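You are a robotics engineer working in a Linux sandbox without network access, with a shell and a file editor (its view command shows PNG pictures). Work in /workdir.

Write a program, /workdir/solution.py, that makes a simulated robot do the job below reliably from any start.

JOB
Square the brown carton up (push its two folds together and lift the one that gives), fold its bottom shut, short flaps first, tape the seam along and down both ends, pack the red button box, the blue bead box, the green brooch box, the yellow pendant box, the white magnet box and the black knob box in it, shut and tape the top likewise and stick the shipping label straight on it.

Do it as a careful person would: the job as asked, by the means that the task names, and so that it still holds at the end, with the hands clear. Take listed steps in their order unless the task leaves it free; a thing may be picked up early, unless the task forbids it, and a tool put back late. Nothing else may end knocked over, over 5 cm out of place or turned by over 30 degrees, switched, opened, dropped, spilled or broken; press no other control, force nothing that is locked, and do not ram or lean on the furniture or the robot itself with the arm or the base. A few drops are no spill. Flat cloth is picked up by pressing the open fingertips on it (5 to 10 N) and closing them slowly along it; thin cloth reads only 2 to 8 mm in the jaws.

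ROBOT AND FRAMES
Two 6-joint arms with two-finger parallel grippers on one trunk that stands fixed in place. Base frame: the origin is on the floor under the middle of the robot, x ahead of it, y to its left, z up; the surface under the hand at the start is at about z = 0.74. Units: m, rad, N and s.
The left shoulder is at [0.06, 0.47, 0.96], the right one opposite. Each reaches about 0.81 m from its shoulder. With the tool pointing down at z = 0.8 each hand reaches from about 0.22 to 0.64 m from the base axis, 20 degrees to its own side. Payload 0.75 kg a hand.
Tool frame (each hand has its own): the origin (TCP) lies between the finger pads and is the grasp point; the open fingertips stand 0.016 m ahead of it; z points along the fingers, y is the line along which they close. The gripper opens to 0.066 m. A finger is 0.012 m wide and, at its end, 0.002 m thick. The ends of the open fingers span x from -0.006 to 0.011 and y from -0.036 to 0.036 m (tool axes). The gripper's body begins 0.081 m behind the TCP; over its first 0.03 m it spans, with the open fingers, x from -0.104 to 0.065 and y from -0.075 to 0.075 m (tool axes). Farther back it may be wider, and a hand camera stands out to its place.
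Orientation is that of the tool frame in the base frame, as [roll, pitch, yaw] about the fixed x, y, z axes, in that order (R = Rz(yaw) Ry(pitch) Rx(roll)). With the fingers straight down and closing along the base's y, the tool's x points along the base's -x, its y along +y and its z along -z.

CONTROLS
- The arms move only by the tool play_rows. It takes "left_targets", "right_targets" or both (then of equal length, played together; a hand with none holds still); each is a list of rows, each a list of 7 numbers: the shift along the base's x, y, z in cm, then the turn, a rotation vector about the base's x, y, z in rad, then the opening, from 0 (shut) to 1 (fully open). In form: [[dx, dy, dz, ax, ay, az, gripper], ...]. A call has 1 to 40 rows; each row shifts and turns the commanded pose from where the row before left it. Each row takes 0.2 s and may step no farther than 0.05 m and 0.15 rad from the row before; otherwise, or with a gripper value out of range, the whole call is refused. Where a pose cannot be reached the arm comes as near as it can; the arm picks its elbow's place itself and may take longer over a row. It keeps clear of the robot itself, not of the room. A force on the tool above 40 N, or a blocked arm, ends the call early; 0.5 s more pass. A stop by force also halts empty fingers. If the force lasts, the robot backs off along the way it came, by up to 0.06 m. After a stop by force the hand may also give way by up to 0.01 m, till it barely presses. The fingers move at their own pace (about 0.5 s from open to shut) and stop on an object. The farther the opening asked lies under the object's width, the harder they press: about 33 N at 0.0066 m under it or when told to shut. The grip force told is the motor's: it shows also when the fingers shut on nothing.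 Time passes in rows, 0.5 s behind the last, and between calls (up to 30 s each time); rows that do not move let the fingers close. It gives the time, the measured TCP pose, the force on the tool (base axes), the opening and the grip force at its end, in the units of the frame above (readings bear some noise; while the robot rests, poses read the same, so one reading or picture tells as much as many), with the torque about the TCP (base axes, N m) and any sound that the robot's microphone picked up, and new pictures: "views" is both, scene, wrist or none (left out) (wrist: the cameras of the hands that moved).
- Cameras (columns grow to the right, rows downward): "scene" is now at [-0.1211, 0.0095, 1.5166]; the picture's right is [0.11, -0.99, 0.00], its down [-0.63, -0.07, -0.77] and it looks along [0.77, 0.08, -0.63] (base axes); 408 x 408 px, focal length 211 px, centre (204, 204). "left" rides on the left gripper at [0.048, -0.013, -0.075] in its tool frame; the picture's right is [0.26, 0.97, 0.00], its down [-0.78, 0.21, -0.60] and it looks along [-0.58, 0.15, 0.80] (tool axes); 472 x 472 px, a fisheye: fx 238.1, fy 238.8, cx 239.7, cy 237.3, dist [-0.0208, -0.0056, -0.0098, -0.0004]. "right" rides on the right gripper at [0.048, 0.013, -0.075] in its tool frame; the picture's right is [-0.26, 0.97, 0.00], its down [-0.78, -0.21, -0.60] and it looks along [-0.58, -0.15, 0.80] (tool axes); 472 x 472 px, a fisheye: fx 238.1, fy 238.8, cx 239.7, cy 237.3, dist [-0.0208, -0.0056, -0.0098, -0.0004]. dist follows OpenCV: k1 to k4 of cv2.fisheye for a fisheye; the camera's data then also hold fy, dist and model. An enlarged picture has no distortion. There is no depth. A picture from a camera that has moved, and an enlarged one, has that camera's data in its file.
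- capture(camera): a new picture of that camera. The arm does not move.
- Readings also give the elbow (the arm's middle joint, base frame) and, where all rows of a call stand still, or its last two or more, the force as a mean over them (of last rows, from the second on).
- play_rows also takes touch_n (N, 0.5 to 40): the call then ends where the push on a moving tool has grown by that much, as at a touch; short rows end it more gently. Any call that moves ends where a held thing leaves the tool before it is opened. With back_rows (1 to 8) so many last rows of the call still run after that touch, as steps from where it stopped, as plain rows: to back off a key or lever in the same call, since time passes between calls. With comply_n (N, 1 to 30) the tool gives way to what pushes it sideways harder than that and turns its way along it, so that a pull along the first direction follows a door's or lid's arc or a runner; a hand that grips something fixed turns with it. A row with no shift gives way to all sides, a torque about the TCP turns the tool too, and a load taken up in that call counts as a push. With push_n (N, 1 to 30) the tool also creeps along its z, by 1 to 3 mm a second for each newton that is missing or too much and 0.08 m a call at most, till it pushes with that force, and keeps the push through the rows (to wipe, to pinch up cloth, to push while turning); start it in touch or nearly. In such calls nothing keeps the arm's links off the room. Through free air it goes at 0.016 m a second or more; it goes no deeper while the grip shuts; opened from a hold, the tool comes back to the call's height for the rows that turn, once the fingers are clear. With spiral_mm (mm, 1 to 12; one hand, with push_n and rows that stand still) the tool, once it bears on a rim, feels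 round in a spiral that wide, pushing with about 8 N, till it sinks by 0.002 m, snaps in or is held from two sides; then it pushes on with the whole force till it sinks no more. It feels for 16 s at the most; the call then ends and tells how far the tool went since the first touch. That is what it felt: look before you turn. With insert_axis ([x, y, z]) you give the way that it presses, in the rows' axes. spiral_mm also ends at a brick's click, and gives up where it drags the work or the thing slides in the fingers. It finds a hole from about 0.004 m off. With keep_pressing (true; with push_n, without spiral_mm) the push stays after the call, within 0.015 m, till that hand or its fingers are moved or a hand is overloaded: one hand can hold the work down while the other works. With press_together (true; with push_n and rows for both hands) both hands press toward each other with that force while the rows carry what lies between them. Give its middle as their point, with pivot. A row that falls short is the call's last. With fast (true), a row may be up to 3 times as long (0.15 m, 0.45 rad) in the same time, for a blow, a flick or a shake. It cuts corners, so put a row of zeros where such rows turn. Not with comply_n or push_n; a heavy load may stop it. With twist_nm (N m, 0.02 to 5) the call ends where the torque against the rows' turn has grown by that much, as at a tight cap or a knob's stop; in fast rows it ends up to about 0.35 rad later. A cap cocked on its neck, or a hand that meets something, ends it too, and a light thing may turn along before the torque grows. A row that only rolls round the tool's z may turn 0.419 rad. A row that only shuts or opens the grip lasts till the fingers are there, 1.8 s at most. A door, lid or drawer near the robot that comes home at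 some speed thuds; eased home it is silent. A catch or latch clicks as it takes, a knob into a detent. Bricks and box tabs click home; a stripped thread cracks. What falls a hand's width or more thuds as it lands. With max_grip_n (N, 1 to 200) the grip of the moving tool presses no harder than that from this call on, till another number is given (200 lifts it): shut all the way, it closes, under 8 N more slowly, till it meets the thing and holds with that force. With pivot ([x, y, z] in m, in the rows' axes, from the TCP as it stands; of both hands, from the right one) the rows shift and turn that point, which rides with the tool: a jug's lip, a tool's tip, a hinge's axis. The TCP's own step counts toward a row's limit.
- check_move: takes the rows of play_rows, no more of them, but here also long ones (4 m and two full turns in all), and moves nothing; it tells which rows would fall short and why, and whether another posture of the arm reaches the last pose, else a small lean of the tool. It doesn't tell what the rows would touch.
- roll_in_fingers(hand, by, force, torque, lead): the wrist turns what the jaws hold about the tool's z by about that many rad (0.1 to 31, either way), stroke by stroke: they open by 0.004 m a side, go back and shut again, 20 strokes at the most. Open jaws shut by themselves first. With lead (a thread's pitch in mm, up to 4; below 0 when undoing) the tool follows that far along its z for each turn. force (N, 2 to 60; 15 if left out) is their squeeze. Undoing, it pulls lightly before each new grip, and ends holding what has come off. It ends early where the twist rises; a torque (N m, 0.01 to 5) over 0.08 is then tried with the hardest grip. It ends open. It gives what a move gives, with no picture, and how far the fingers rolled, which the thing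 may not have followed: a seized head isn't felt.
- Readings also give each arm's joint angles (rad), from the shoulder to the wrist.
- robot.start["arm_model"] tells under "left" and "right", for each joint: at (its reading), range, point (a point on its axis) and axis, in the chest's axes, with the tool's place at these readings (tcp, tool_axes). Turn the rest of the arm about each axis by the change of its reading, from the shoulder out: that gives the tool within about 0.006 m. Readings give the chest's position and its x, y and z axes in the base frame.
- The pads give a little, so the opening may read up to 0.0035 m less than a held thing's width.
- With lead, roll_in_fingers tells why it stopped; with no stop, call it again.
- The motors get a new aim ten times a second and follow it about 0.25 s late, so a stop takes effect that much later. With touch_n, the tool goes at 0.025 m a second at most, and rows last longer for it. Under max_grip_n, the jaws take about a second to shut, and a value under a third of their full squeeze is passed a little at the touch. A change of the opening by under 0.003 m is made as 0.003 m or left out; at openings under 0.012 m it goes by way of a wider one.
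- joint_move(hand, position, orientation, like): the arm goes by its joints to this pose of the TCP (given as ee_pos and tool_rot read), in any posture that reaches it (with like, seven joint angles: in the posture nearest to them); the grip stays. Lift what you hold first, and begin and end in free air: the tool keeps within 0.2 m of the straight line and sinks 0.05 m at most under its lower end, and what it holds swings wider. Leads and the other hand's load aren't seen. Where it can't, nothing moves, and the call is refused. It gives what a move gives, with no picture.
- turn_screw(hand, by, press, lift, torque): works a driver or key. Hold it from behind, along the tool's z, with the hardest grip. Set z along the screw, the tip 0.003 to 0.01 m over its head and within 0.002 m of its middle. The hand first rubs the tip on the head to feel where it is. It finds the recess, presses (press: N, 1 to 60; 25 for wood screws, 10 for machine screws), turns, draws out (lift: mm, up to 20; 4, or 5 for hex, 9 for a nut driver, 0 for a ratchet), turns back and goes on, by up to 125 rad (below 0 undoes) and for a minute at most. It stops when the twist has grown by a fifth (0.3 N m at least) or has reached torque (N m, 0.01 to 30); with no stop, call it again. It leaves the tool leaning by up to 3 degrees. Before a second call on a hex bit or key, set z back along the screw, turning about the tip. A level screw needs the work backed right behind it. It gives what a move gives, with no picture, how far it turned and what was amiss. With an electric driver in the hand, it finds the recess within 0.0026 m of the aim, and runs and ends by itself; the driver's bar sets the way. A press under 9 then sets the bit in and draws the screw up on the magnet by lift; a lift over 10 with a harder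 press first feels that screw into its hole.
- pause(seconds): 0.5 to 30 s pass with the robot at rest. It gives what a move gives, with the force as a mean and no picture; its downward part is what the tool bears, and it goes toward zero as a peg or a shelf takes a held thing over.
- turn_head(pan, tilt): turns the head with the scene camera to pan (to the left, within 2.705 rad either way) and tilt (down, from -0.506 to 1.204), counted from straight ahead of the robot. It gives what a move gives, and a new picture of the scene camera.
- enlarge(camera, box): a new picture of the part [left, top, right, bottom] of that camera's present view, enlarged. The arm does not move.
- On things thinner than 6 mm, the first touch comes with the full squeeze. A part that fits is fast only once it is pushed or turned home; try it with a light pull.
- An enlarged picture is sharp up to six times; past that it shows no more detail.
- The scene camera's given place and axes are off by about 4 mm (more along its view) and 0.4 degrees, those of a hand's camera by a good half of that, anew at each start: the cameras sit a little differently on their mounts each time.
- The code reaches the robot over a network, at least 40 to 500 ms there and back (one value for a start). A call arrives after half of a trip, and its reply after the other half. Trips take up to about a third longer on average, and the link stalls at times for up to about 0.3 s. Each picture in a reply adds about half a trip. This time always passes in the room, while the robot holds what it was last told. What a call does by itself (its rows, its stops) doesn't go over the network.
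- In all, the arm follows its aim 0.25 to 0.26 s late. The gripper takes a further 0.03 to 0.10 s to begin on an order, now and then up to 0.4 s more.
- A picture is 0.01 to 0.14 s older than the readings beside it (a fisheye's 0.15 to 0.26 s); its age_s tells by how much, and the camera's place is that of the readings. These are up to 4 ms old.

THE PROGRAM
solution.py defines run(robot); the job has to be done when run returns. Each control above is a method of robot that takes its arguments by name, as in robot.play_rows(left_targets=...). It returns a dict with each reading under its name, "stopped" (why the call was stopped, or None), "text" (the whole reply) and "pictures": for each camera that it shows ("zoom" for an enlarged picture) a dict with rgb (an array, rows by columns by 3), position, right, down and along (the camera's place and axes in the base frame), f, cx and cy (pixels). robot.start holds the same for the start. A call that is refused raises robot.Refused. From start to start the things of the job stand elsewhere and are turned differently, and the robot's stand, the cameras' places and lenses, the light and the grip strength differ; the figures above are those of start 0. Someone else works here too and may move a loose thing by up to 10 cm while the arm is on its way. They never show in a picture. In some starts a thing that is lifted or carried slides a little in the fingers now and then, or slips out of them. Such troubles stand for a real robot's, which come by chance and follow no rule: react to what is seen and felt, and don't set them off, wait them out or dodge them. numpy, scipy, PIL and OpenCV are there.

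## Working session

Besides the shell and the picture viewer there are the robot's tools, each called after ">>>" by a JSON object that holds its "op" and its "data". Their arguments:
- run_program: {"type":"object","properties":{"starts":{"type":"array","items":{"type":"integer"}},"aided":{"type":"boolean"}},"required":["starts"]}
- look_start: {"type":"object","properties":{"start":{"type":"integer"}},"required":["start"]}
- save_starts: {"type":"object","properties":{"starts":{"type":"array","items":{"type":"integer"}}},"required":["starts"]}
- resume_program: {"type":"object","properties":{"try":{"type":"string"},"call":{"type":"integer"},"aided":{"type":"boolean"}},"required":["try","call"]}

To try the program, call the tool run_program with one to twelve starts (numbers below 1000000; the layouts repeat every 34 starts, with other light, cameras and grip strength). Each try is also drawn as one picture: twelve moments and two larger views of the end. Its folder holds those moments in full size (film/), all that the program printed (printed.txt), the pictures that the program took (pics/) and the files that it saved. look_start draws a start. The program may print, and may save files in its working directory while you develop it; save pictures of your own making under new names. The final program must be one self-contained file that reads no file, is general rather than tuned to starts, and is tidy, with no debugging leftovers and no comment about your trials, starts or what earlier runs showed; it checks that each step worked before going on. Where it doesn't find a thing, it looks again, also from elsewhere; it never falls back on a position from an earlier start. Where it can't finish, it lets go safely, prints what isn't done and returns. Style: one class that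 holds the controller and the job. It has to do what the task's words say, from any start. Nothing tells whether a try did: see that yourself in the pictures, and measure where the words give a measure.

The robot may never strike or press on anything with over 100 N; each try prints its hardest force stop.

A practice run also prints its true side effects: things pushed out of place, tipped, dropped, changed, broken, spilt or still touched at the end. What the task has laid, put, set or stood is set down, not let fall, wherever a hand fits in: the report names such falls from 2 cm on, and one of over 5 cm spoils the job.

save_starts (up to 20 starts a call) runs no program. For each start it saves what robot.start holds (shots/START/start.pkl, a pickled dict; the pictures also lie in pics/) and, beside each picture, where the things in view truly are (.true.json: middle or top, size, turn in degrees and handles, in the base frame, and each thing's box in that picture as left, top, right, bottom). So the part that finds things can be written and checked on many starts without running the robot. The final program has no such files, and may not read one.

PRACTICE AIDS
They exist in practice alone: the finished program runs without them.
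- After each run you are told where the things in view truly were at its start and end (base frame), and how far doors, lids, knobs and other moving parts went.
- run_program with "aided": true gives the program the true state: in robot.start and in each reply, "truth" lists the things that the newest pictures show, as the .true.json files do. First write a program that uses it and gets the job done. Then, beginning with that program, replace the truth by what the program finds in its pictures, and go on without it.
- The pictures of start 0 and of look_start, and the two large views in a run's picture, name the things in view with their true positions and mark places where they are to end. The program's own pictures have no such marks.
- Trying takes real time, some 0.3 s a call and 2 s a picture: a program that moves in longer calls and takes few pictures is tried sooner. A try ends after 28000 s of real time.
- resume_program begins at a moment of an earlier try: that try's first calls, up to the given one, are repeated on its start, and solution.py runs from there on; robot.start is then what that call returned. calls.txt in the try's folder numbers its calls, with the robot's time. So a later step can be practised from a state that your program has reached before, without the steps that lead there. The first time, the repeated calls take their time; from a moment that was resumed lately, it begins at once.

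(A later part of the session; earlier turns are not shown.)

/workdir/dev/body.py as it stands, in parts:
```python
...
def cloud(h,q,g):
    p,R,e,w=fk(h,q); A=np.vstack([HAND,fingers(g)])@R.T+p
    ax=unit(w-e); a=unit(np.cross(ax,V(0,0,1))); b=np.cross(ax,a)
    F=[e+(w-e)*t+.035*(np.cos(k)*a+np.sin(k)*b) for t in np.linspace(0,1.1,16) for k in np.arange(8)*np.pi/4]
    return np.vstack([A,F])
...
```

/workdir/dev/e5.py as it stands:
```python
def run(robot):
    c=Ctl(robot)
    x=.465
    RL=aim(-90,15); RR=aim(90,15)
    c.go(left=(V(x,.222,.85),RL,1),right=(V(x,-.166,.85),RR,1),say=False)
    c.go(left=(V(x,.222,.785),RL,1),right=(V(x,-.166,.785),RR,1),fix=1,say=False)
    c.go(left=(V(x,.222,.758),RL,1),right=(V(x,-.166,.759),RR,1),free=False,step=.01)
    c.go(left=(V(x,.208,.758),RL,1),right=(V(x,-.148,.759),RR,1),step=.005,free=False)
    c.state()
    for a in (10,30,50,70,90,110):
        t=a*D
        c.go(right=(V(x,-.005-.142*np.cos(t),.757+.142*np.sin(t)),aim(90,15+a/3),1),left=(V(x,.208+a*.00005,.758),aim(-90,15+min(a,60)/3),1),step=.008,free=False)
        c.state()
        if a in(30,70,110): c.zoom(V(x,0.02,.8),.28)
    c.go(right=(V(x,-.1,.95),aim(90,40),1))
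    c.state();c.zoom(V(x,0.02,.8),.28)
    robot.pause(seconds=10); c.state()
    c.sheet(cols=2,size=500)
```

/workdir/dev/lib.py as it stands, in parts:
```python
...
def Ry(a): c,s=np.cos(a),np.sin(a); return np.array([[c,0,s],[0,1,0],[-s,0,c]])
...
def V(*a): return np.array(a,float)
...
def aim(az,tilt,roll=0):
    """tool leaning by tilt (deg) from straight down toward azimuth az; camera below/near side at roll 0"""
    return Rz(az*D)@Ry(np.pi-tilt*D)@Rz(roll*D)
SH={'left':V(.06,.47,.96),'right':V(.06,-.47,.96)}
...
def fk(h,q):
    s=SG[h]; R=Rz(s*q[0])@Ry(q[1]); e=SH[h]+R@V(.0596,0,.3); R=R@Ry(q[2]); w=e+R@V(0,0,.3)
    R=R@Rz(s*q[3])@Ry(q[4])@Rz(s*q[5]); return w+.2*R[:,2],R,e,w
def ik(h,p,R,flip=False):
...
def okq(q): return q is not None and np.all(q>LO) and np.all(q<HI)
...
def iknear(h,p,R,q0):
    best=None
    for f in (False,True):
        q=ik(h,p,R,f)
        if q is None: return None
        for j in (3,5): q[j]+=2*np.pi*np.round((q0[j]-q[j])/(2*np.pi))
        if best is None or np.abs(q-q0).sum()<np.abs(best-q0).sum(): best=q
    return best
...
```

```bash
cd /workdir; cat dev/sq.py dev/fold.py dev/e31.py
```

```text
UP=V(0,0,1)
def tipw(P,R,g=1):
    """waypoint that puts the leading corner of the fingertips at P"""
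    return (P-R@V(-.006,0,.016),R,g)
def go2(c,L,**k): return c.go(left=[x[0] for x in L],right=[x[1] for x in L],**k)
def slide(c,M,yaw,M2,yaw2):
    def at(M,yaw,z):
        u=V(-np.sin(yaw*D),np.cos(yaw*D),0); P=V(M[0],M[1],z)
        return tipw(P+.11*u,aim(yaw-90,20)),tipw(P-.11*u,aim(yaw+90,20))
    go2(c,[at(M,yaw,.85)],say=False); go2(c,[at(M,yaw,.775)],fix=1,say=False)
    go2(c,[at(M,yaw,.746)],free=False,step=.01,say=False); go2(c,[at(M2,yaw2,.746)],free=False,step=.008,n=4,say=False)
    go2(c,[at(M2,yaw2,.79)],step=.01,say=False)
def open5(c):
    x=.465
    RL=aim(-90,15); RR=aim(90,15)
    c.go(left=(V(x,.222,.85),RL,1),right=(V(x,-.166,.85),RR,1),say=False)
    c.go(left=(V(x,.222,.785),RL,1),right=(V(x,-.166,.785),RR,1),fix=1,say=False)
    c.go(left=(V(x,.222,.758),RL,1),right=(V(x,-.166,.759),RR,1),free=False,step=.01,say=False)
    c.go(left=(V(x,.208,.758),RL,1),right=(V(x,-.148,.759),RR,1),step=.005,free=False,say=False)
    for a in (10,30):
        t=a*D
        c.go(right=(V(x,-.005-.142*np.cos(t),.757+.142*np.sin(t)),aim(90,15+a/3),1),left=(V(x,.208+a*.00005,.758),aim(-90,15+min(a,60)/3),1),step=.008,free=False,say=False)
def square(c,C,yaw,goal,top=150):
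    u=V(-np.sin(yaw*D),np.cos(yaw*D),0)
    A0=V(C[0],C[1],.745)-.105*u
    def at(th,over,dz=0,back=0):
        psi=45*D*np.clip((th-60)/90,0,1); t=np.pi-th*D+psi
        w=np.cos(t)*u+np.sin(t)*UP; f=np.cos(psi)*u+np.sin(psi)*UP
        B=.21*f; Cc=.15*w
        k=np.clip((th-30)/60,0,1); A=A0*(1-k)+k*(V(*goal,.745)-.105*u)
        d=unit(B-Cc); lean=15+30*np.clip(th/90,0,1)
        return tipw(A+B-d*over/2+UP*dz,aim(yaw-90,lean)),tipw(A+Cc+d*over/2+UP*dz,aim(yaw+90,lean))
    for seq in ((45,60),(75,),(90,),(105,),(120,),(135,),(top,),(135,120),(105,90)):
        go2(c,[at(a,.025 if seq[0]<=seq[-1] else .012) for a in seq],free=False,step=.012); c.state()
        if seq[-1] in (120,top): c.zoom(V(.43,0.02,.85),.28)
    go2(c,[at(90,-.06,.01)],free=False,step=.012); c.state(); c.zoom(V(.43,0.02,.85),.28)
def turn(c,M,yaw,a0,a1,M2,yaw2=None,g=.55,half=.109,top=.9,lean=42):
    """two-hand squeeze on the end walls, roll about the long axis from a0 to a1 (hand angles)"""
    yaw2=yaw if yaw2 is None else yaw2
    def at(M,yaw,a,o):
        Z=Rz(yaw*D); u=Z@V(0,1,0)
        return tipw(M+u*(half-o/2),Z@Ry(a*D)@aim(-90,lean),g),tipw(M-u*(half-o/2),Z@Ry(a*D)@aim(90,lean),g)
    u=Rz(yaw*D)@V(0,1,0)
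    go2(c,[at(M,yaw,a0,-.04)],fix=1,say=False); over=.02
    for i in range(3):
        go2(c,[at(M,yaw,a0,over)],free=False,step=.008,hold=1)
        d=(c.pos('left')-c.p['left']-c.pos('right')+c.p['right'])@u
        if d>.015: break
        over+=.02-d
    H=V(M[0],M[1],top); H2=V(M2[0],M2[1],top)
    go2(c,[at(H,yaw,a0,over)]+[at(H+(H2-H)*t,yaw+(yaw2-yaw)*t,a0+(a1-a0)*t,over) for t in(.25,.5,.75,1)],free=False,step=.015,turn=.08); c.state()
    go2(c,[at(M2,yaw2,a1,over)],free=False,step=.01); c.state()
    go2(c,[at(M2,yaw2,a1,-.02)],free=False,step=.01,say=False); c.state()
def stand(c,h,M,F,M2,yaw2,lean=15,off=.04):
    """M tube centre lying, F centre of the upper flap; pinch it and stand the tube at M2"""
    s=SG[h]; G=F+V(-.008,-s*off,0); R0=Ry(-90*D)@aim(90*s,lean)
    c.one(h,(G-.07*R0[:,2]+V(0,0,.05),R0,.6),joint=True,say=False)
    c.one(h,(G-.05*R0[:,2],R0,.6),fix=1,say=False); c.one(h,(G,R0,.6),fix=1)
    c.one(h,(None,None,0),hold=4,free=False); c.state()
    W=[]
    for t in np.linspace(0,1,7)[1:]:
        Q=Rz(yaw2*t*D)@Ry(95*D*t); Mt=M+(M2-M)*t; Mt[2]=.74+.075*np.cos(t*np.pi/2)+.123*np.sin(t*np.pi/2)+.025*min(1,3*t)
        W.append((Mt+Q@(G-M),Q@R0,0))
    c.one(h,W,step=.015,turn=.08); c.state(); c.zoom(M2,.25)
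    Q=Rz(yaw2*D)@Ry(90*D); P=V(M2[0],M2[1],.861)+Q@(G-M)
    c.one(h,(P,Q@R0,0),step=.008,free=False); c.one(h,(None,None,.6),hold=3,free=False,say=False)
    c.one(h,(P-.06*(Q@R0)[:,2],None,.6),say=False); c.state(); c.zoom(M2,.25)
import os; MOCK=os.getcwd()=="/tmp/mock"
def axes(phi): return V(np.cos(phi*D),np.sin(phi*D),0),V(np.sin(phi*D),-np.cos(phi*D),0)
def tip(P,R,g): return (P-.016*R[:,2],R,g)
def where(c,C=None,phi=None):
    if MOCK and C is not None: return C,phi
    c.state(); t=c.T['brown carton']; phi=t['yaw']+180; return V(*t['centre'][:2],0)+.0765*axes(phi)[1],phi
def short(c,h,C,phi,zh):
    s=-SG[h]; u,v=axes(phi); H=C+s*.103*u+zh*UP
    def at(a,r=.05,out=0):
        t=a*D; lean=45-15*np.clip((a-60)/60,0,1)
        d=np.cos(t)*UP-s*np.sin(t)*u; o=s*np.cos(t)*u+np.sin(t)*UP
        return tip(H+.005*v+r*d+o*(.004+out),aim(phi+90+90*s,lean),1)
    c.one(h,at(0,.11,.04),joint=True,say=False); c.one(h,at(0,.05,.025),fix=1,say=False)
    for seq in((0,15,30,45),(60,75),(90,105),(120,135),(120,105,90,60,30)):
        c.one(h,[at(a) for a in seq],free=False,step=.012); c.state()
    c.one(h,at(0,.11,.06),say=False)
def pinch(c,h,C,phi,zh):
    s=-SG[h]; u,v=axes(phi); R=aim(phi+90+90*s,30); G=C+.075*v+s*.04*u+(zh+.05)*UP
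    c.one(h,(G-.07*R[:,2],R,.6),joint=True,say=False,fix=1); c.one(h,(G,R,.6),fix=1,say=False)
    c.one(h,(None,None,0),hold=4,free=False)
def unpinch(c,h):
    c.one(h,(None,None,.6),hold=3,free=False,say=False); c.one(h,(c.p[h]-.07*c.R[h][:,2],None,.6),say=False)
def carry(c,h,C,phi,C2,phi2):
    p,R=c.p[h],c.R[h]; W=[]
    for t in np.linspace(0,1,6):
        Q=Rz((phi2-phi)*t*D); W.append((C+(C2-C)*t+Q@(p-C)+.015*UP,Q@R,0))
    c.one(h,W+[(W[-1][0]-.015*UP,None,0)],step=.015,turn=.08,free=False)
def longs(c,C,phi,zh):
    u,v=axes(phi)
    def at(a,r=.052,out=0):
        t=a*D; w=[]
        for s,R in((1,aim(phi+135,47)),(-1,aim(phi-55,45))):
            d=np.cos(t)*UP-s*np.sin(t)*v; o=s*np.cos(t)*v+np.sin(t)*UP
            w.append(tip(C+.005*s*u+zh*UP+s*.073*v+r*d+o*(.004+out),R,0))
        return w
    a=at(10,.11,.03); c.go(left=a[0],right=a[1],joint=True,say=False); go2(c,[at(10,.055,.02)],fix=1,say=False)
    go2(c,[at(a,.055-.014*a/90) for a in (15,30,45,60,75,90)]+[at(90,.041,-.008)],free=False,step=.012,hold=6); c.state()
    go2(c,[at(75,.045),at(55,.05),at(35,.06,.02)],free=False,step=.012,say=False)
    RL=aim(phi+180,30); P=C+(zh+.004)*UP+.07*u
    c.go(right=(c.p['right']-.1*v+.05*UP,None,0),left=[(c.p["left"]+.03*UP,None,0),(c.p["left"]+.04*UP,aim(phi+135,25),0),tip(P+.08*UP,RL,1)],say=False); C,phi=where(c,C,phi); c.zoom(C+.92*UP,.2)
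    u,v=axes(phi); RL=aim(phi+180,30); P=C+(zh+.004)*UP+.07*u
    c.go(left=tip(P+.06*UP,RL,1),fix=1,say=False)
    c.go(left=tip(P-.012*UP,RL,1),free=False,step=.008); c.state(); c.zoom(C+.92*UP,.2)
def gunpose(c):
    c.take(c.robot.capture(camera='scene')); t=c.T['red tape gun']; R=c.rot('right'); p=c.pos('right')
    a=np.array(t['centre']); b=np.array(t['handles'][0])
    print('   gun',a,b,t['yaw'],t['tilt'],'in tool',R.T@(a-p),R.T@(b-p)); return t
def gunin(c):
    """gun axes and roller in the right tool's frame, from the truth"""
    if MOCK: G=Ry(-MB*D); a,b=G@V(.04,-.018,-.008),G@V(-.054,0,-.008)
    else:
        c.take(c.robot.capture(camera='right')); c.take(c.robot.capture(camera='scene')); t=c.T['red tape gun']; R=c.rot('right'); p=c.pos('right')
        a=R.T@(np.array(t['centre'])-p); b=R.T@(np.array(t['handles'][0])-p)
    d=a-b; be=np.arctan2(d[2],d[0]); ya=np.arcsin(d[1]/np.linalg.norm(d))+10.25*D
    print('   gun in tool',np.round(a*1000),np.round(b*1000),'beta %.1f yaw %.1f'%(be/D,ya/D))
    G=Ry(-be)@np.diag([1.,-1,-1]); return G,a+G@V(.141,-.051,0)
def gunat(gun,C,phi,s,z,lam,lat=0):
    u,v=axes(phi); gx=-np.cos(lam*D)*UP-np.sin(lam*D)*u; W=np.c_[gx,np.cross(-v,gx),-v]; R=W@gun[0].T
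    return (C+s*u+lat*v+z*UP-R@gun[1],R,0)
MB=27
def getgun(c,lean=22):
    H=V(.41,-.278,.781)+V(.056,0,0); R=aim(0,lean,180)
    c.go(right=(H-.05*R[:,2],R,.7),fix=1,say=False); c.go(right=(H+V(0,0,-.011),R,.7),fix=1,step=.012)
    c.go(right=(None,None,0),hold=4,free=False); gunin(c); LOAD["right"]=1
    c.go(right=[(H+V(0,0,.08),R,0),(H+V(.02,.02,.22),aim(45,45,-80),0),(H+V(.04,.08,.33),aim(50,65,0),0)],joint=True,step=.035,turn=.14); return gunin(c)
def tape(c,C,phi,top,dbg=True):
    u,v=axes(phi); h='right'
    def tw():
        r=c.pos(h)+c.rot(h)@gun[1]-C-top*UP; print('  s %.0f lat %.0f z %.0f'%(r@u*1000,r@v*1000,r[2]*1000),'dq',np.round((c.q[h]-c.qm(h))*1000),'q5 %.2f'%c.qm(h)[4]); return r@u,r[2]
    def to(*W,step=.006,free=False,**k): c.go(right=[gunat(gun,C,phi,s,top+z,lam) for s,z,lam in W],free=free,step=step,turn=.06,say=False,**k); print(W[-1],end=''); return tw()
    gun=gunin(c); c.go(right=gunat(gun,C,phi,-.15,top+.02,-8,-.05),joint=True,say=False); gun=gunin(c)
    c.go(right=gunat(gun,C,phi,-.135,top-.045,-8),fix=1,say=False); gun=gunin(c)
    sw,_=to((-.088,-.045,-8),hold=1); to((-.088,-.004,-8)); to((-.09,.022,-8),hold=1); to((-.097,.018,-8),free=True)
    s,z=to((-.097,-.018,-10)); assert MOCK or z>.006
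    to((-.01,-.018,-12))
    c.go(left=[(c.p['left']+.05*UP,None,1),tip(C+(top+.08)*UP+.13*v+.05*u,aim(phi+120,40),1)],say=False); c.state()
    to((.05,-.018,-12)); to((.098,-.018,-5)); c.state(); gun=gunin(c)
    to((.098,.018,-5),free=True); to(*[(.105,.018,a) for a in(15,30,45,55)],step=.02,free=True); gun=gunin(c); C,phi=where(c,C,phi); c.zoom(C+(top+.04)*UP,.2); u,v=axes(phi)
    P=C+top*UP-.02*u+.01*v; RL=aim(phi+120,35)
    c.go(left=tip(P+.04*UP,RL,1),fix=1,say=False); c.go(left=tip(P-.012*UP,RL,1),free=False,step=.008)
    to((.128,.015,55),(.126,-.006,55),free=True); to((.088,-.006,55)); to((.088,-.04,55)); c.state(); c.zoom(C+.1*u+top*UP,.14)
    to((.125,-.04,55),free=True); to((.16,-.02,50),free=True); to((.17,.04,30),free=True,step=.015); c.state()
    c.go(right=gunat(gun,C,phi,.05,top+.1,0,-.14),say=False); c.go(left=tip(C+(top+.1)*UP+.13*v+.05*u,aim(phi+120,40),1),say=False); c.state(); c.zoom(C+top*UP,.17)
def putgun(c,lean=28):
    H=V(.41,-.278,.781)+V(.056,0,0); R=aim(0,lean,180)
    c.go(right=(H+V(.04,.08,.33),aim(50,65,0),0),say=False)
    c.go(right=[(H+V(.02,.02,.22),aim(45,45,-80),0),(H+V(0,0,.07),R,0)],joint=True,step=.035,turn=.14); gunin(c)
    c.go(right=(H+V(0,0,-.011),R,0),step=.012,free=False); gunin(c); LOAD['right']=0
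    c.go(right=(None,None,.7),hold=2,free=False,say=False); c.go(right=(H-.06*R[:,2]+.03*UP,R,.7),say=False); print(c.T['red tape gun'])
def shift(c,C,phi,C2,phi2,z,lean=25):
    def at(t,out,dz=0):
        u,v=axes(phi+(phi2-phi)*t); w=[]
        for s in(1,-1):
            d=s*unit(u+v); w.append(tip(C+(C2-C)*t+s*(.105*u+.075*v)+(out-.033)*d+(z+dz)*UP,aim(np.degrees(np.arctan2(-d[1],-d[0])),lean),1))
        return w
    a=at(0,.055,.11); c.go(left=a[0],right=a[1],joint=True,say=False); go2(c,[at(0,.03)],fix=1,say=False)
    go2(c,[at(0,-.004)],free=False,step=.01); c.state(); go2(c,[at(t,-.004) for t in np.linspace(0,1,7)[1:]],free=False,step=.012); c.state()
    go2(c,[at(1,.035),at(1,.045,.1)],say=False)
def tipover(c,C,phi,C2,lean=55,a0=-40):
    def at(t,out,dz=0):
        M=C+(C2-C)*t+(.864*(1-t)+.815*t+dz)*UP; Q=Rz((phi-90)*(1-t)*D); Y=Q@Ry(90*t*D)
        return [tip(M+Y@V(-.025,s*(.105+out),0),Y@Ry(a0*D)@aim(-90*s,lean,180),.65) for s in(1,-1)]
    a=at(0,.04,.06); c.go(left=a[0],right=a[1],joint=True,say=False); go2(c,[at(0,.02)],fix=1,say=False)
    go2(c,[at(0,-.012)],free=False,step=.008,hold=1); c.state()
    go2(c,[at(t,-.012,max(0,.075*np.sin(t*np.pi/2)+.124*np.cos(t*np.pi/2)-.124*(1-t)-.075*t)+.02) for t in np.linspace(0,1,7)],free=False,step=.015,turn=.08); c.state(); c.zoom(C2+.85*UP,.25)
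    go2(c,[at(1,-.012,-.004)],free=False,step=.008); c.state(); go2(c,[at(1,.025),at(1,.04,.1)],say=False); c.state()
def upright(c,h,M,M2,yaw2,zc,lean=30,off=.04):
    s=SG[h]; G=M+V(-.093,-s*off,.075); R0=Ry(-90*D)@aim(90*s,lean)
    c.one(h,(G-.07*R0[:,2]+V(0,0,.05),R0,.6),joint=True,say=False)
    c.one(h,(G-.05*R0[:,2],R0,.6),fix=1,say=False); c.one(h,(G,R0,.6),fix=1,say=False)
    c.one(h,(None,None,0),hold=4,free=False); W=[]
    for t in np.linspace(0,1,7)[1:]:
        Q=Rz(yaw2*t*D)@Ry(92*D*t); Mt=M+(M2-M)*t; Mt[2]=.74+.075*np.cos(t*np.pi/2)+(zc-.74)*np.sin(t*np.pi/2)+.025*min(1,3*t)
        W.append((Mt+Q@(G-M),Q@R0,0))
    c.one(h,W,step=.015,turn=.08,say=False); c.state()
    Q=Rz(yaw2*D)@Ry(90*D); c.one(h,(V(M2[0],M2[1],zc)+Q@(G-M),Q@R0,0),step=.008,free=False); c.state()
def where2(c,C=None,phi=None):
    if MOCK: return C,phi
    c.state(); t=c.T['inside']; return V(*t['top'][:2],0),t['yaw']%180
def spread(c,C,phi,zh=.84,peak=85):
    u,v=axes(phi)
    def at(a,r=.05,out=0):
        t=a*D; w=[]
        for k,R in((1,aim(phi+180,30)),(-1,aim(phi,30))):
            d=np.cos(t)*UP+k*np.sin(t)*v; o=-k*np.cos(t)*v+np.sin(t)*UP
            w.append(tip(C+zh*UP+k*.073*v+r*d+o*(.004+out),R,0))
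        return w
    a=at(0,.12,.018); c.go(left=a[0],right=a[1],joint=True,say=False); go2(c,[at(0,.055,.018)],fix=1,say=False)
    go2(c,[at(a,.055-.01*a/90) for a in np.linspace(0,peak,7)],free=False,step=.012); c.state()
    go2(c,[at(a,.05,o) for a,o in((peak*.7,0),(peak*.4,.005),(20,.02))]+[at(0,.12,.018)],say=False); c.state()
def main(c):
    resume(c,'056_start4',4,False)
    for h in SH: c.sync(h); c.g[h]=1
    C,phi=where(c,V(.40,.04,0),90)
    def wall(lean,roll,g,z=.86,az=0,x=0):
        def at(out,dz=0): return [tip(C+V(x,s*(.11+out),z+dz),aim(-90*s+az*s,lean,roll*s),g) for s in(1,-1)]
        return at
    def corner(az,lean):
        def at(out,dz=0):
            w=[]
            for s in(1,-1):
                R=aim(-s*az,lean); w.append(tip(C+V(-.055,s*(.107+out),.875+dz)-s*.033*R[:,1],R,1))
            return w
        return at
    for name,at in(('A',wall(35,0,.65)),('B',wall(75,0,.65)),('D',wall(35,90,0)),('C',corner(45,30))):
        a=at(.04,.03); c.go(left=a[0],right=a[1],joint=True,say=False); go2(c,[at(.02)],fix=1,say=False); print(name)
        go2(c,[at(-.007)],free=False,step=.008,hold=1); go2(c,[at(-.007,.025)],free=False,step=.008); c.state(); c.zoom(C+.85*UP,.2)
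        go2(c,[at(-.007,0),at(.03)],step=.008,say=False); C,phi=where(c,C,phi)
```

```bash
cd /workdir; sed -i "s/('B',wall(75,0,.65))/('B',wall(70,180,.65))/" dev/e31.py; ./mk.sh dev/sq.py dev/fold.py dev/e31.py; timeout 100 python3 dev/mock.py 4 056_start4 2>&1 | tail -30; cat dev/mock.py; cat mk.sh lv.sh
```

```text
WARN ['main:402', 'run:179'] gap 0.015 joint step (np.float64(0.11075466018430824), 'left', np.float64(1.024239863458945))
Traceback (most recent call last):
  File "/workdir/dev/mock.py", line 38, in <module>
    with contextlib.redirect_stdout(io.StringIO()): runpy.run_path('/workdir/solution.py')['run'](r)
                                                    ~~~~~~~~~~~~~~~~~~~~~~~~~~~~~~~~~~~~~~~~~~~~~^^^
  File "/workdir/solution.py", line 179, in run
    try: main(c)
         ~~~~^^^
  File "/workdir/solution.py", line 402, in main
    a=at(.04,.03); c.go(left=a[0],right=a[1],joint=True,say=False); go2(c,[at(.02)],fix=1,say=False); print(name)
                   ~~~~^^^^^^^^^^^^^^^^^^^^^^^^^^^^^^^^^^^^^^^^^^^
  File "/workdir/solution.py", line 103, in go
    q1=ik(h,p1,R1,joint=='flip'); assert okq(q1),(h,p1,q1)
                                         ~~~^^^^
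AssertionError: ('left', array([0.4   , 0.1992, 0.9031]), array([0.4461, 0.2264, 1.9542, 0.7736, 0.8339, 3.0892]))
"""dry run: python3 dev/mock.py START [RUN]  (perfect tracking, stale truth)"""
import sys,os,runpy,io,contextlib; sys.path.insert(0,'/workdir/dev')
from lib import *
from body import cloud
from scipy.spatial import cKDTree
class Robot:
    class Refused(Exception): pass
    def __init__(s,start,run=None,f='ctl'):
        st=pickle.load(open(f'/workdir/shots/{start}/start.pkl','rb')); s.pics={k:st.get(k) or st['pictures'][k] for k in('scene','left','right')}
        s.truth=[t for c in ('scene','left','right') for t in json.load(open(f'/workdir/shots/{start}/pics/000_{c}.true.json'))['things']]
        s.q={h:np.array(st[h+'_joint angles'])[[0,1,3,4,5,6]] for h in SH}; s.g={h:1 for h in SH}; s.t=0; s.n=0
        if run:
            p,R,s.g,s.q,_,_,T=pickle.load(open(f'/workdir/runs/{run}/{f}.pkl','rb'))[:7]; s.truth=list(T.values())
        s.c=_ if run else {h:fk(h,servo(h,s.q[h],0))[:2] for h in SH}
        if run: s.q={h:iknear(h,*s.c[h],s.q[h]) for h in SH}
        pass; s.start=s.reply()
    def reply(s):
        s.n+=1; r={'stopped':None,'text':'','time_s':s.t,'truth':s.truth,'pictures':{**s.pics,'zoom':s.pics['scene']}}
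        for h in SH:
            p,R=fk(h,s.q[h])[:2]; r.update({h+'_ee_pos':p,h+'_tool_rot':Rot.from_matrix(R).as_euler('xyz'),h+'_ft_force':np.zeros(3),h+'_ft_torque':np.zeros(3),h+'_grip_width':s.g[h]*.066,h+'_grasp_force':0.,h+'_joint angles':np.insert(s.q[h],2,0)})
        return r
    def play_rows(s,**k):
        n=max(len(k.get(h+'_targets',[])) for h in SH); dm=9; jm=(0,); zm=9
        for i in range(n):
            for h in SH:
                if h+'_targets' not in k: continue
                r=k[h+'_targets'][i]; p,R=s.c[h]; s.c[h]=(p+np.array(r[:3])/100,mat(r[3:6])@R); q=iknear(h,*s.c[h],s.q[h]); s.g[h]=r[6]
                if q is not None:
                    jm=max(jm,(np.abs(q-s.q[h]).max(),h,q[4])); mid=servo(h,s.q[h],0); pl=servo(h,s.q[h],1)-mid; s.q[h]=s.q[h]+np.sign(q-mid)*np.maximum(np.abs(q-mid)-pl,0)
            a,b=[cloud(h,s.q[h],s.g[h]) for h in SH]; dm=min(dm,cKDTree(a).query(b)[0].min())
        if dm<.025 or jm[0]>.3:
            f=sys._getframe(); L=[]
            while f: L+=[f'{f.f_code.co_name}:{f.f_lineno}'] if 'solution' in f.f_code.co_filename else []; f=f.f_back
            print('WARN',L[1:3],'gap %.3f'%dm,'joint step',jm,file=sys.stderr)
        s.t+=.5+.2*n; return s.reply()
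    def __getattr__(s,n): return lambda **k: s.reply()
os.makedirs('/tmp/mock',exist_ok=True); os.chdir('/tmp/mock'); r=Robot(*sys.argv[1:4])
with contextlib.redirect_stdout(io.StringIO()): runpy.run_path('/workdir/solution.py')['run'](r)
print('mock ok',round(r.t),'s',r.n,'calls')
#!/bin/bash
cat /workdir/dev/lib.py "$@" > /workdir/solution.py
#!/bin/bash
cd /workdir; d=$(ls -dt runs/* | head -1); if [ -f $d/${1:-sheet}.png ]; then cp $d/${1:-sheet}.png v.png; else python3 -c "
import cv2; cv2.imwrite('v.png',cv2.imread('$d/film.png')[600:,120:520])"; echo nosheet; fi; date +%T
```

```bash
cd /workdir; sed -i "s/('B',wall(70,180,.65))/('B',wall(68,-90,.65))/" dev/e31.py; ./mk.sh dev/sq.py dev/fold.py dev/e31.py; timeout 100 python3 dev/mock.py 4 056_start4 2>&1 | tail -5
```

```text
                   ~~~~^^^^^^^^^^^^^^^^^^^^^^^^^^^^^^^^^^^^^^^^^^^
  File "/workdir/solution.py", line 103, in go
    q1=ik(h,p1,R1,joint=='flip'); assert okq(q1),(h,p1,q1)
                                         ~~~^^^^
AssertionError: ('left', array([0.4   , 0.1992, 0.9031]), array([0.4461, 0.2264, 1.9542, 0.7736, 0.8339, 3.0892]))
```

```bash
cd /workdir; sed -i "s/('D',wall(35,90,0))/('D',wall(35,-90,0))/; s/('B',wall(68,-90,.65))/('B',wall(72,0,.65))/" dev/e31.py; ./mk.sh dev/sq.py dev/fold.py dev/e31.py; timeout 100 python3 dev/mock.py 4 056_start4 2>&1 | tail -5
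```

```text
WARN ['main:402', 'run:179'] gap 0.015 joint step (np.float64(0.11075466018430824), 'left', np.float64(1.024239863458945))
mock ok 36 s 29 calls
```

>>> {"op": "resume_program", "data": {"try": "056_start4", "call": 220, "aided": true}}

```text
start 4: the program ran to its end; ended at 292 s after 35 calls; force stops 1, the hardest at 62 N; side effects: none; picture: runs/058_start4/film.png
truly, at the start (base frame, m): red button box middle [0.395, 0.397, 0.769], turned -87.0 degrees; brown carton inside top [0.423, 0.1, 0.818], turned -90.0 degrees; blue bead box middle [0.395, 0.303, 0.769], turned -94.0 degrees; green brooch box middle [0.485, 0.397, 0.769], turned -89.0 degrees; yellow pendant box middle [0.485, 0.303, 0.769], turned -87.0 degrees; white magnet box middle [0.575, 0.397, 0.769], turned -94.0 degrees; black knob box middle [0.575, 0.303, 0.769], turned -89.0 degrees; shipping label middle [0.5, -0.407, 0.827], turned -90.0 degrees; brown carton back bottom flap middle [0.379, -0.05, 0.751], turned to 0.0 degrees (shut 90.0, open 0.0); brown carton front bottom flap middle [0.379, 0.1, 0.742], turned to 0.0 degrees (shut 90.0, open 0.0); brown carton left bottom flap middle [0.383, 0.13, 0.748], turned to 0.0 degrees (shut 90.0, open 0.0); brown carton back wall middle [0.466, -0.05, 0.751], turned to 178.0 degrees (shut 90.0, open 0.0); brown carton left wall middle [0.465, 0.13, 0.748], turned to 2.0 degrees (shut 90.0, open 0.0); brown carton back top flap middle [0.552, -0.05, 0.751], turned to 0.0 degrees (shut 90.0, open 0.0); brown carton front top flap middle [0.552, 0.1, 0.742], turned to 0.0 degrees (shut 90.0, open 0.0); brown carton left top flap middle [0.548, 0.13, 0.748], turned to 0.0 degrees (shut 90.0, open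 0.0)
truly, at the end (base frame, m): brown carton middle [0.325, 0.041, 0.864], turned -89.0 degrees; red button box middle [0.395, 0.397, 0.769], turned -87.0 degrees; brown carton inside top [0.402, 0.043, 0.906], turned -89.0 degrees; blue bead box middle [0.395, 0.303, 0.769], turned -94.0 degrees; yellow pendant box middle [0.485, 0.303, 0.769], turned -87.0 degrees; white magnet box middle [0.575, 0.397, 0.769], turned -94.0 degrees; black knob box middle [0.575, 0.303, 0.769], turned -89.0 degrees; shipping label middle [0.5, -0.407, 0.827], turned -90.0 degrees; brown carton left wall middle [0.4, 0.15, 0.864], turned to 89.8 degrees (shut 90.0, open 0.0); brown carton left bottom flap middle [0.4, 0.111, 0.908], turned to 89.9 degrees (shut 90.0, open 0.0); brown carton right wall middle [0.404, -0.064, 0.864], turned to 89.8 degrees (shut 90.0, open 0.0); brown carton right bottom flap middle [0.403, -0.026, 0.908], turned to 89.9 degrees (shut 90.0, open 0.0); brown carton front bottom flap middle [0.363, 0.042, 0.912], turned to 90.2 degrees (shut 90.0, open 0.0); brown carton left top flap middle [0.4, 0.15, 0.782], turned to 0.0 degrees (shut 90.0, open 0.0); brown carton right top flap middle [0.404, -0.064, 0.782], turned to -0.0 degrees (shut 90.0, open 0.0); brown carton front top flap middle [0.325, 0.041, 0.778], turned to -0.7 degrees (shut 90.0, open 0.0)
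truly, parts that move: brown carton back bottom flap turns from 90 (shut) to 0 (open) degrees: 0 at the start, 0 to 90.3 on the way, 90.2 at the end; brown carton front bottom flap turns from 90 (shut) to 0 (open) degrees: 0 at the start, 0 to 90.3 on the way, 90.2 at the end; brown carton left bottom flap turns from 90 (shut) to 0 (open) degrees: 0 at the start, 0 to 90 on the way, 89.9 at the end; brown carton back wall turns from 90 (shut) to 0 (open) degrees: 178 at the start, 90.2 to 178 on the way, 90.2 at the end; brown carton left wall turns from 90 (shut) to 0 (open) degrees: 2 at the start, 2 to 89.8 on the way, 89.8 at the end; brown carton back top flap turns from 90 (shut) to 0 (open) degrees: 0 at the start, 0 to 0 on the way, 0 at the end; brown carton front top flap turns from 90 (shut) to 0 (open) degrees: 0 at the start, -2.9 to 0 on the way, -0.7 at the end; brown carton left top flap turns from 90 (shut) to 0 (open) degrees: 0 at the start, 0 to 0 on the way, 0 at the end
    C[0.326, 0.042, 0.864] yaw-90.0 tilt90 bbf=90 bw=90 fbf=90 in[0.403, 0.042, 0.906] -90.0 lbf=90 lw=90 rbf=90 rw=90
A
t255 l[406 164 867] e[ 4 10 -6] r0.9 F[-6 14  1] w42.9/0 r[409 -77 868] e[ 6 -7 -5] r0.9 F[ -6 -15   0] w42.9/0
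t257 l[405 163 892] e[ 2  9 -6] r1.1 F[-2 10 -5] w42.9/0 r[408 -78 894] e[ 5 -8 -4] r0.8 F[ -1 -11  -4] w42.9/0
    C[0.326, 0.043, 0.864] yaw-90.0 tilt90 bbf=90 fbf=90 in[0.403, 0.043, 0.906] -90.0 lbf=90 ltf=0 lw=90 rbf=90 rtf=-0 rw=90
    C[0.326, 0.043, 0.864] yaw-90.0 tilt90 bbf=90 fbf=90 in[0.403, 0.043, 0.906] -90.0 lbf=90 ltf=0 lw=90 rbf=90 rtf=-0 rw=90
B
t265 l[406 169 862] e[ 4  8 -3] r1.1 F[-6 15  3] w42.9/0 r[407 -82 863] e[ 4 -7 -2] r1.2 F[ -6 -15   3] w42.9/0
t267 l[406 168 888] e[ 3  7 -2] r1.0 F[ 6  8 -4] w42.9/0 r[407 -83 891] e[ 5 -7  1] r1.0 F[ 6 -7 -5] w42.9/0
    C[0.326, 0.043, 0.864] yaw-90.0 tilt90 bbf=90 bw=90 fbf=90 in[0.403, 0.043, 0.906] -90.0 lbf=90 ltf=0 lw=90 rbf=90 rtf=-0 rw=90
    C[0.326, 0.042, 0.864] yaw-90.0 tilt90 bbf=90 fbf=90 in[0.403, 0.042, 0.906] -90.0 lbf=90 ltf=0 lw=90 rbf=90 rtf=-0 rw=90
D
t278 l[404 161 871] e[ 2  7 -3] r0.6 F[-6 13  4] w0.0/26 r[403 -77 870] e[ 1 -7 -3] r0.7 F[ -9 -15   4] w0.0/26
t279 l[403 160 893] e[ 1  6 -5] r0.8 F[-1  8 -6] w0.0/26 r[402 -78 893] e[ 0 -8 -5] r1.0 F[-1 -8 -5] w0.0/26
    C[0.33, 0.042, 0.887] yaw-90.0 tilt90 fbf=90 in[0.407, 0.042, 0.929] -90.0 lbf=90 ltf=0 lw=90 rbf=90 rtf=-0 rw=90
    C[0.329, 0.041, 0.864] yaw-90.0 tilt90 bbf=90 fbf=90 in[0.406, 0.042, 0.906] -90.0 lbf=90 ltf=0 lw=90 rbf=90 rtf=-0 rw=90
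    [] stopped in row 2 (left hand): the force on the tool passed its limit at 62 N (the readings are from after the stop); the commanded pose is now the measured one
C
t288 l[326 133 891] e[ 5 10  3] r1.8 F[-4 27  9] r[324 -51 894] e[  3 -10   5] r1.4 F[ -7 -27   8]
t289 l[321 134 909] e[-1 10 -5] r2.1 F[ 0 14 -6] r[323 -51 912] e[  1 -10  -2] r2.2 F[ -1 -14  -5]
    C[0.325, 0.041, 0.885] yaw-88.0 tilt98 bbf=90 fbf=90 ftf=-1 in[0.407, 0.044, 0.915] -88.0 lbf=90 ltf=0 lw=90 rbf=90 rtf=-0 rw=90
    C[0.325, 0.041, 0.864] yaw-89.0 tilt90 fbf=90 ftf=-1 in[0.402, 0.043, 0.906] -89.0 lbf=90 ltf=0 lw=90 rbf=90 rtf=-0 rw=90
```

```bash
cd /workdir; ./lv.sh
```

```text
15:46:01
```

View /workdir/v.png

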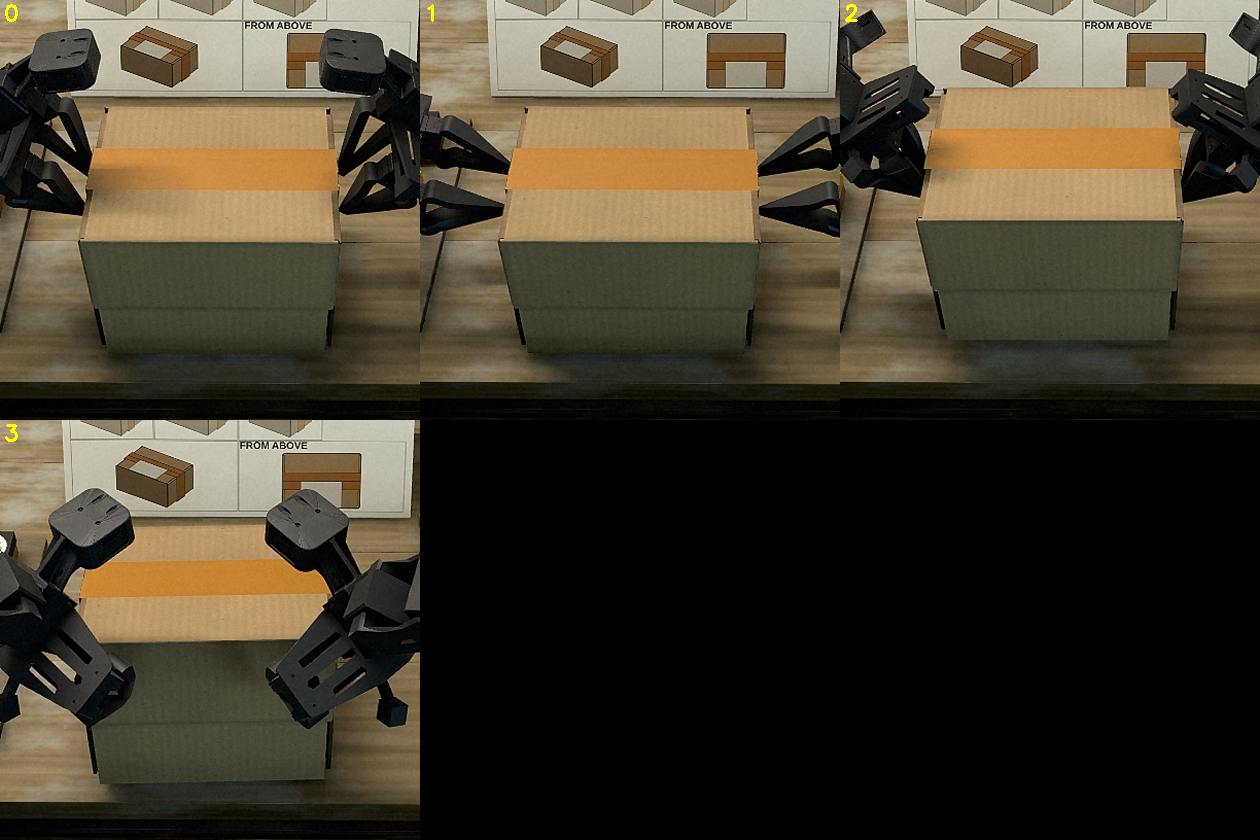

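```bash
cd /workdir
cat dev/body.py; cat > dev/k5.py <<'E'
import sys; sys.path.insert(0,'/workdir/dev')
from lib import *
from body import cloud
C=V(.41,.04,0)
for sg in (1,-1):
 for roll in (90,-90):
  for lean in (35,45,55):
   for a0 in (0,-20,-35,-45,-60):
    ok=True; zmin=9; q5=9; dm=0; xm=9
    for h,s in(('left',1),('right',-1)):
     for z0,z1 in((.85,.85),(.825,.825)):
      q=None
      for t in np.linspace(0,1,7):
        R=Ry(sg*(a0+90*t)*D)@aim(-90*s,lean,roll*s); P=C+V(0,s*.107,z0+(z1-z0)*t+.03*np.sin(np.pi*t))-.016*R[:,2]
        q=ik(h,P,R) if q is None else iknear(h,P,R,q)
        if not okq(q): ok=False; break
        cl=cloud(h,q,0); zmin=min(zmin,cl[np.abs(cl[:,1]-C[1])>.13,2].min()); q5=min(q5,abs(q[4])); dm=max(dm,np.linalg.norm(fk(h,q)[3]-SH[h]))
      if not ok: break
    if ok: print(sg,roll,lean,a0,'zmin %.3f q5 %.2f d %.2f'%(zmin,q5,dm))
E
timeout 100 python3 dev/k5.py
```

```text
from lib import *
def boxpts(lo,hi,d=.012):
    ax=[np.linspace(a,b,max(2,int(np.ceil((b-a)/d))+1)) for a,b in zip(lo,hi)]
    P=np.array(np.meshgrid(*ax)).reshape(3,-1).T
    return P[(np.isclose(P,lo)|np.isclose(P,hi)).any(1)]
HAND=np.vstack([boxpts((-.028,-.078,-.10),(.028,.078,-.075)),boxpts((.04,-.025,-.095),(.065,.025,-.07)),boxpts((-.118,-.026,-.14),(-.065,.026,-.093)),boxpts((-.065,-.015,-.14),(0,.015,-.11)),boxpts((-.03,-.03,-.2),(.03,.03,-.1))])
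def fingers(g):
    P=[]
    for z in np.linspace(.016,-.07,10):
        k=min(1,(.016-z)/.066)
        P+=[(x*(.006+.022*k),s*(g*.033+t*(.002+.024*k)),z) for x in(-1,0,1) for s in(-1,1) for t in(0,1)]
    return np.array(P)
def cloud(h,q,g):
    p,R,e,w=fk(h,q); A=np.vstack([HAND,fingers(g)])@R.T+p
    ax=unit(w-e); a=unit(np.cross(ax,V(0,0,1))); b=np.cross(ax,a)
    F=[e+(w-e)*t+.035*(np.cos(k)*a+np.sin(k)*b) for t in np.linspace(0,1.1,16) for k in np.arange(8)*np.pi/4]
    return np.vstack([A,F])
UP=V(0,0,1)
def axes(phi): return V(np.cos(phi*D),np.sin(phi*D),0),V(np.sin(phi*D),-np.cos(phi*D),0)
def tip(P,R,g): return (P-.016*R[:,2],R,g)
def plates(C,phi,zh,near=0,far=0,left=0,right=0,z0=.74):
    """list of (origin, axes 3x3, half sizes)"""
    u,v=axes(phi); L=[]
    for n,t,d,w,a in((-v,u,.073,.105,near),(v,u,.073,.105,far),(u,v,.103,.069,left),(-u,v,.103,.069,right)):
        L.append((C+n*d+UP*(zh+z0)/2,np.c_[t,UP,n],V(w,(zh-z0)/2,.002)))
        e=np.cos(a*D)*UP-np.sin(a*D)*n; L.append((C+n*d+UP*zh+.0375*e,np.c_[t,e,np.cross(t,e)],V(w,.0375,.002)))
    return L
def dist(P,L): return min(np.linalg.norm(np.maximum(np.abs((P-o)@A)-h,0),axis=1).min() for o,A,h in L)
def far_part(h,q,g,skip=.04):
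    P=cloud(h,q,g); p,R=fk(h,q)[:2]; return P[(P-p)@R[:,2]<.016-skip]
1 -90 45 -20 zmin 0.734 q5 0.40 d 0.56
1 -90 45 -35 zmin 0.762 q5 0.35 d 0.54
1 -90 45 -45 zmin 0.783 q5 0.31 d 0.52
1 -90 55 0 zmin 0.707 q5 0.76 d 0.54
1 -90 55 -20 zmin 0.728 q5 0.60 d 0.53
1 -90 55 -35 zmin 0.752 q5 0.59 d 0.51
1 -90 55 -45 zmin 0.771 q5 0.57 d 0.49
1 -90 55 -60 zmin 0.783 q5 0.55 d 0.47
-1 90 55 0 zmin 0.707 q5 0.55 d 0.42
-1 90 55 -20 zmin 0.728 q5 0.56 d 0.45
-1 -90 35 -45 zmin 0.794 q5 0.09 d 0.55
-1 -90 35 -60 zmin 0.760 q5 0.09 d 0.58
-1 -90 45 -45 zmin 0.783 q5 0.31 d 0.52
-1 -90 45 -60 zmin 0.752 q5 0.33 d 0.55
-1 -90 55 -20 zmin 0.774 q5 0.56 d 0.45
-1 -90 55 -35 zmin 0.788 q5 0.56 d 0.48
-1 -90 55 -45 zmin 0.771 q5 0.57 d 0.49
-1 -90 55 -60 zmin 0.743 q5 0.59 d 0.52
```

```bash
cd /workdir; cat dev/e16.py; echo ------; cat dev/e21.py; echo ------; cat dev/e28.py; echo -----; cat dev/e30.py; echo ----; cat dev/e5.py | tail -12
```

```text
def stand2(c,h,M,F,M2,yaw2,lean=30,off=.04):
    s=SG[h]; G=F+V(-.008,-s*off,0); R0=Ry(-90*D)@aim(90*s,lean)
    c.one(h,(G-.07*R0[:,2]+V(0,0,.05),R0,.6),joint=True,say=False)
    c.one(h,(G-.05*R0[:,2],R0,.6),fix=1,say=False); c.one(h,(G,R0,.6),fix=1,say=False)
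    c.one(h,(None,None,0),hold=4,free=False,say=False)
    W=[]
    for t in np.linspace(0,1,7)[1:]:
        Q=Rz(yaw2*t*D)@Ry(92*D*t); Mt=M+(M2-M)*t; Mt[2]=.74+.075*np.cos(t*np.pi/2)+.123*np.sin(t*np.pi/2)+.025*min(1,3*t)
        W.append((Mt+Q@(G-M),Q@R0,0))
    c.one(h,W,step=.015,turn=.08,say=False)
    Q=Rz(yaw2*D)@Ry(90*D); P=V(M2[0],M2[1],.870)+Q@(G-M)
    c.one(h,(P,Q@R0,0),step=.008,free=False); c.state()
def main(c):
    resume(c,'027_start4')
    c.go(left=(V(.4,.28,.95),aim(-60,20),1),right=(V(.33,-.17,.98),aim(60,30),1),say=False)
    stand2(c,'right',V(.448,.036,.815),V(.363,.015,.89),V(.40,.04,.863),0)
    c.dump('ctl0.pkl')
    B=np.array(c.T['back wall']['centre']); yaw=c.T['brown carton']['yaw']*D; n=V(-np.cos(yaw),-np.sin(yaw),0); m=V(n[1],-n[0],0); azn=np.degrees(np.arctan2(n[1],n[0]))
    H=V(B[0],B[1],.912)+.103*n-.075*m
    def at(a,r=.05,out=0,off=.012):
        t=a*D; lean=45-15*np.clip((a-60)/60,0,1)
        d=np.cos(t)*UP-np.sin(t)*n; o=np.cos(t)*n+np.sin(t)*UP
        R=aim(azn+180,lean); return (H+off*m+r*d+o*(.004+out)-.016*R[:,2],R,1)
    c.go(left=at(0,.11,.06),joint=True,say=False)
    c.go(left=at(0,.05,.05),fix=1,say=False)
    for seq in((0,),(10,),(20,),(30,45),(60,75),(90,),(75,60,45,30,15),(30,45,60,75,90,105),(120,),(135,),(120,105,90,75,60,45,30)):
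        c.go(left=[at(a) for a in seq],free=False,step=.012); c.state()
        if seq[-1] in(90,135,30,15,10): c.zoom(V(.4,.04,.92),.22)
    c.dump()
------
def main(c):
    resume(c,'033_start4',4,True); C,phi=where(c); u,v=axes(phi); zh=.912
    H=C-.073*v+zh*UP; R0=aim(phi+180,45); G=tip(H+.066*u-.002*v+.0*UP,R0,0)[0]
    c.go(left=(G-.1*R0[:,2]+.03*UP,R0,.45),say=False); c.go(left=(G-.07*R0[:,2]+.02*UP,R0,.45),fix=1,say=False)
    c.go(left=[(G+.025*UP,R0,.45),(G,R0,.45)],free=False,step=.012); c.state()
    c.go(left=(None,None,0),hold=4,free=False); c.state(); c.zoom(C+.92*UP,.22)
    unpinch(c,'right'); c.go(right=(V(.42,-.15,1.05),aim(86,45),.4),say=False)
    K=C-.103*u+(zh-.004)*UP
    def at(a,r=.042,out=0):
        t=a*D; return tip(K+.015*v+r*(np.cos(t)*UP+np.sin(t)*u)+(.007+out)*(np.sin(t)*UP-np.cos(t)*u),aim(phi,45),.4)
    c.go(right=at(0,.055,.025),fix=1,say=False)
    for seq in((0,15,30,45),(60,75,90,105)):
        c.go(right=[at(a,.055-.015*a/105) for a in seq],free=False,step=.012); c.state()
    def rot(a,g=0,back=0):
        Q=mat(u*a*D); return (H+Q@(G-H-back*R0[:,2]),Q@R0,g)
    for seq in((10,20),(30,),(40,),(50,)):
        c.go(left=[rot(a) for a in seq],free=False,step=.012,turn=.08); c.state()
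    c.zoom(C+.92*UP,.22)
    c.go(right=[at(60,.05,.02),at(20,.09,.04)],step=.015); c.state()
    K=C+.073*v+zh*UP
    def at(a,r=.05,out=0):
        t=a*D; return tip(K-.03*u+r*(np.cos(t)*UP-np.sin(t)*v)+(.008+out)*(np.sin(t)*UP+np.cos(t)*v),aim(phi,45),0)
    c.go(right=[tip(K-.12*u+.12*UP,aim(phi,45),0),tip(K-.1*u+.1*UP+.03*v,aim(phi,45),0),at(0,.055,.02)],fix=1,say=False)
    for seq in((0,15,30),(45,60),(75,90),(100,),(75,45,30)):
        c.go(right=[at(a,.055-.01*a/90) for a in seq],free=False,step=.012); c.state()
        if seq[-1] in(100,30): c.zoom(C+.92*UP,.22)
    c.dump()
------
def main(c):
    resume(c,'040_start4',4,False); C,phi=where(c,V(.391,.023,0),82); zh=.912
    c.go(right=[(c.p['right']+V(0,-.05,.04),None,1),(V(.36,-.27,1.05),aim(60,20),1)],say=False)
    u,v=axes(phi); H=C-.073*v+zh*UP; p,R=c.p['left'],c.R['left']
    c.go(left=[(H+mat(-u*a*D)@(p-H),mat(-u*a*D)@R,0) for a in(10,20,30)],free=False,step=.012,turn=.08,say=False)
    Q=mat(u*20*D); c.go(left=(None,None,.4),hold=2,free=False,say=False)
    c.go(left=(H+Q@(.05*u+.045*UP),Q@aim(phi+180,18),.4),fix=1,say=False); c.go(left=(None,None,0),hold=3,free=False); C,phi=where(c,C,phi)
    carry(c,'left',C,phi,V(.41,.03,0),150); C,phi=where(c,V(.41,.03,0),150); u,v=axes(phi)
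    c.go(left=(None,None,.4),hold=3,free=False,say=False); c.go(left=(c.p['left']-.07*c.R['left'][:,2],None,.4),say=False); c.state(); assert MOCK or c.T['inside']['top'][2]<.91
    c.go(left=(C+.1*u+.05*v+1.07*UP,aim(phi+180,30),0),say=False); C,phi=where(c,C,phi)
    longs(c,C,phi,zh); C,phi=where(c,C,phi)
    c.go(right=(V(.36,-.27,1.0),aim(90,5),.7),joint=True,say=False); c.take(c.robot.turn_head(pan=0,tilt=.75))
    getgun(c,25); c.dump('ctl0.pkl'); tape(c,C,phi,.915)
-----
def main(c):
    resume(c,'055_start4',4,False); LOAD['right']=1; putgun(c); c.go(right=(V(.4,-.2,1.02),aim(70,20),1),joint=True,say=False)
    C,phi=where(c,V(.41,.04,0),150); shift(c,C,phi,V(.40,.04,0),90,.885); C,phi=where(c,V(.40,.04,0),90)
    tipover(c,C,phi,V(.44,.04,0)); c.go(left=(V(.36,.3,1.0),aim(-60,20),1),joint=True,say=False)
    M=V(.44,.04,.815) if MOCK else V(c.T['brown carton']['centre'][0],c.T['brown carton']['centre'][1],.815); print(M,c.T['brown carton'])
    upright(c,'right',M,V(.40,.05,0),0,.792); unpinch(c,'right'); c.zoom(V(.4,.04,.85),.2)
    C,phi=where2(c,V(.4,.05,0),90); spread(c,C,phi); c.zoom(V(.4,.04,.85),.2)
----
    c.go(left=(V(x,.222,.758),RL,1),right=(V(x,-.166,.759),RR,1),free=False,step=.01)
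    c.go(left=(V(x,.208,.758),RL,1),right=(V(x,-.148,.759),RR,1),step=.005,free=False)
    c.state()
    for a in (10,30,50,70,90,110):
        t=a*D
        c.go(right=(V(x,-.005-.142*np.cos(t),.757+.142*np.sin(t)),aim(90,15+a/3),1),left=(V(x,.208+a*.00005,.758),aim(-90,15+min(a,60)/3),1),step=.008,free=False)
        c.state()
        if a in(30,70,110): c.zoom(V(x,0.02,.8),.28)
    c.go(right=(V(x,-.1,.95),aim(90,40),1))
    c.state();c.zoom(V(x,0.02,.8),.28)
    robot.pause(seconds=10); c.state()
    c.sheet(cols=2,size=500)
```

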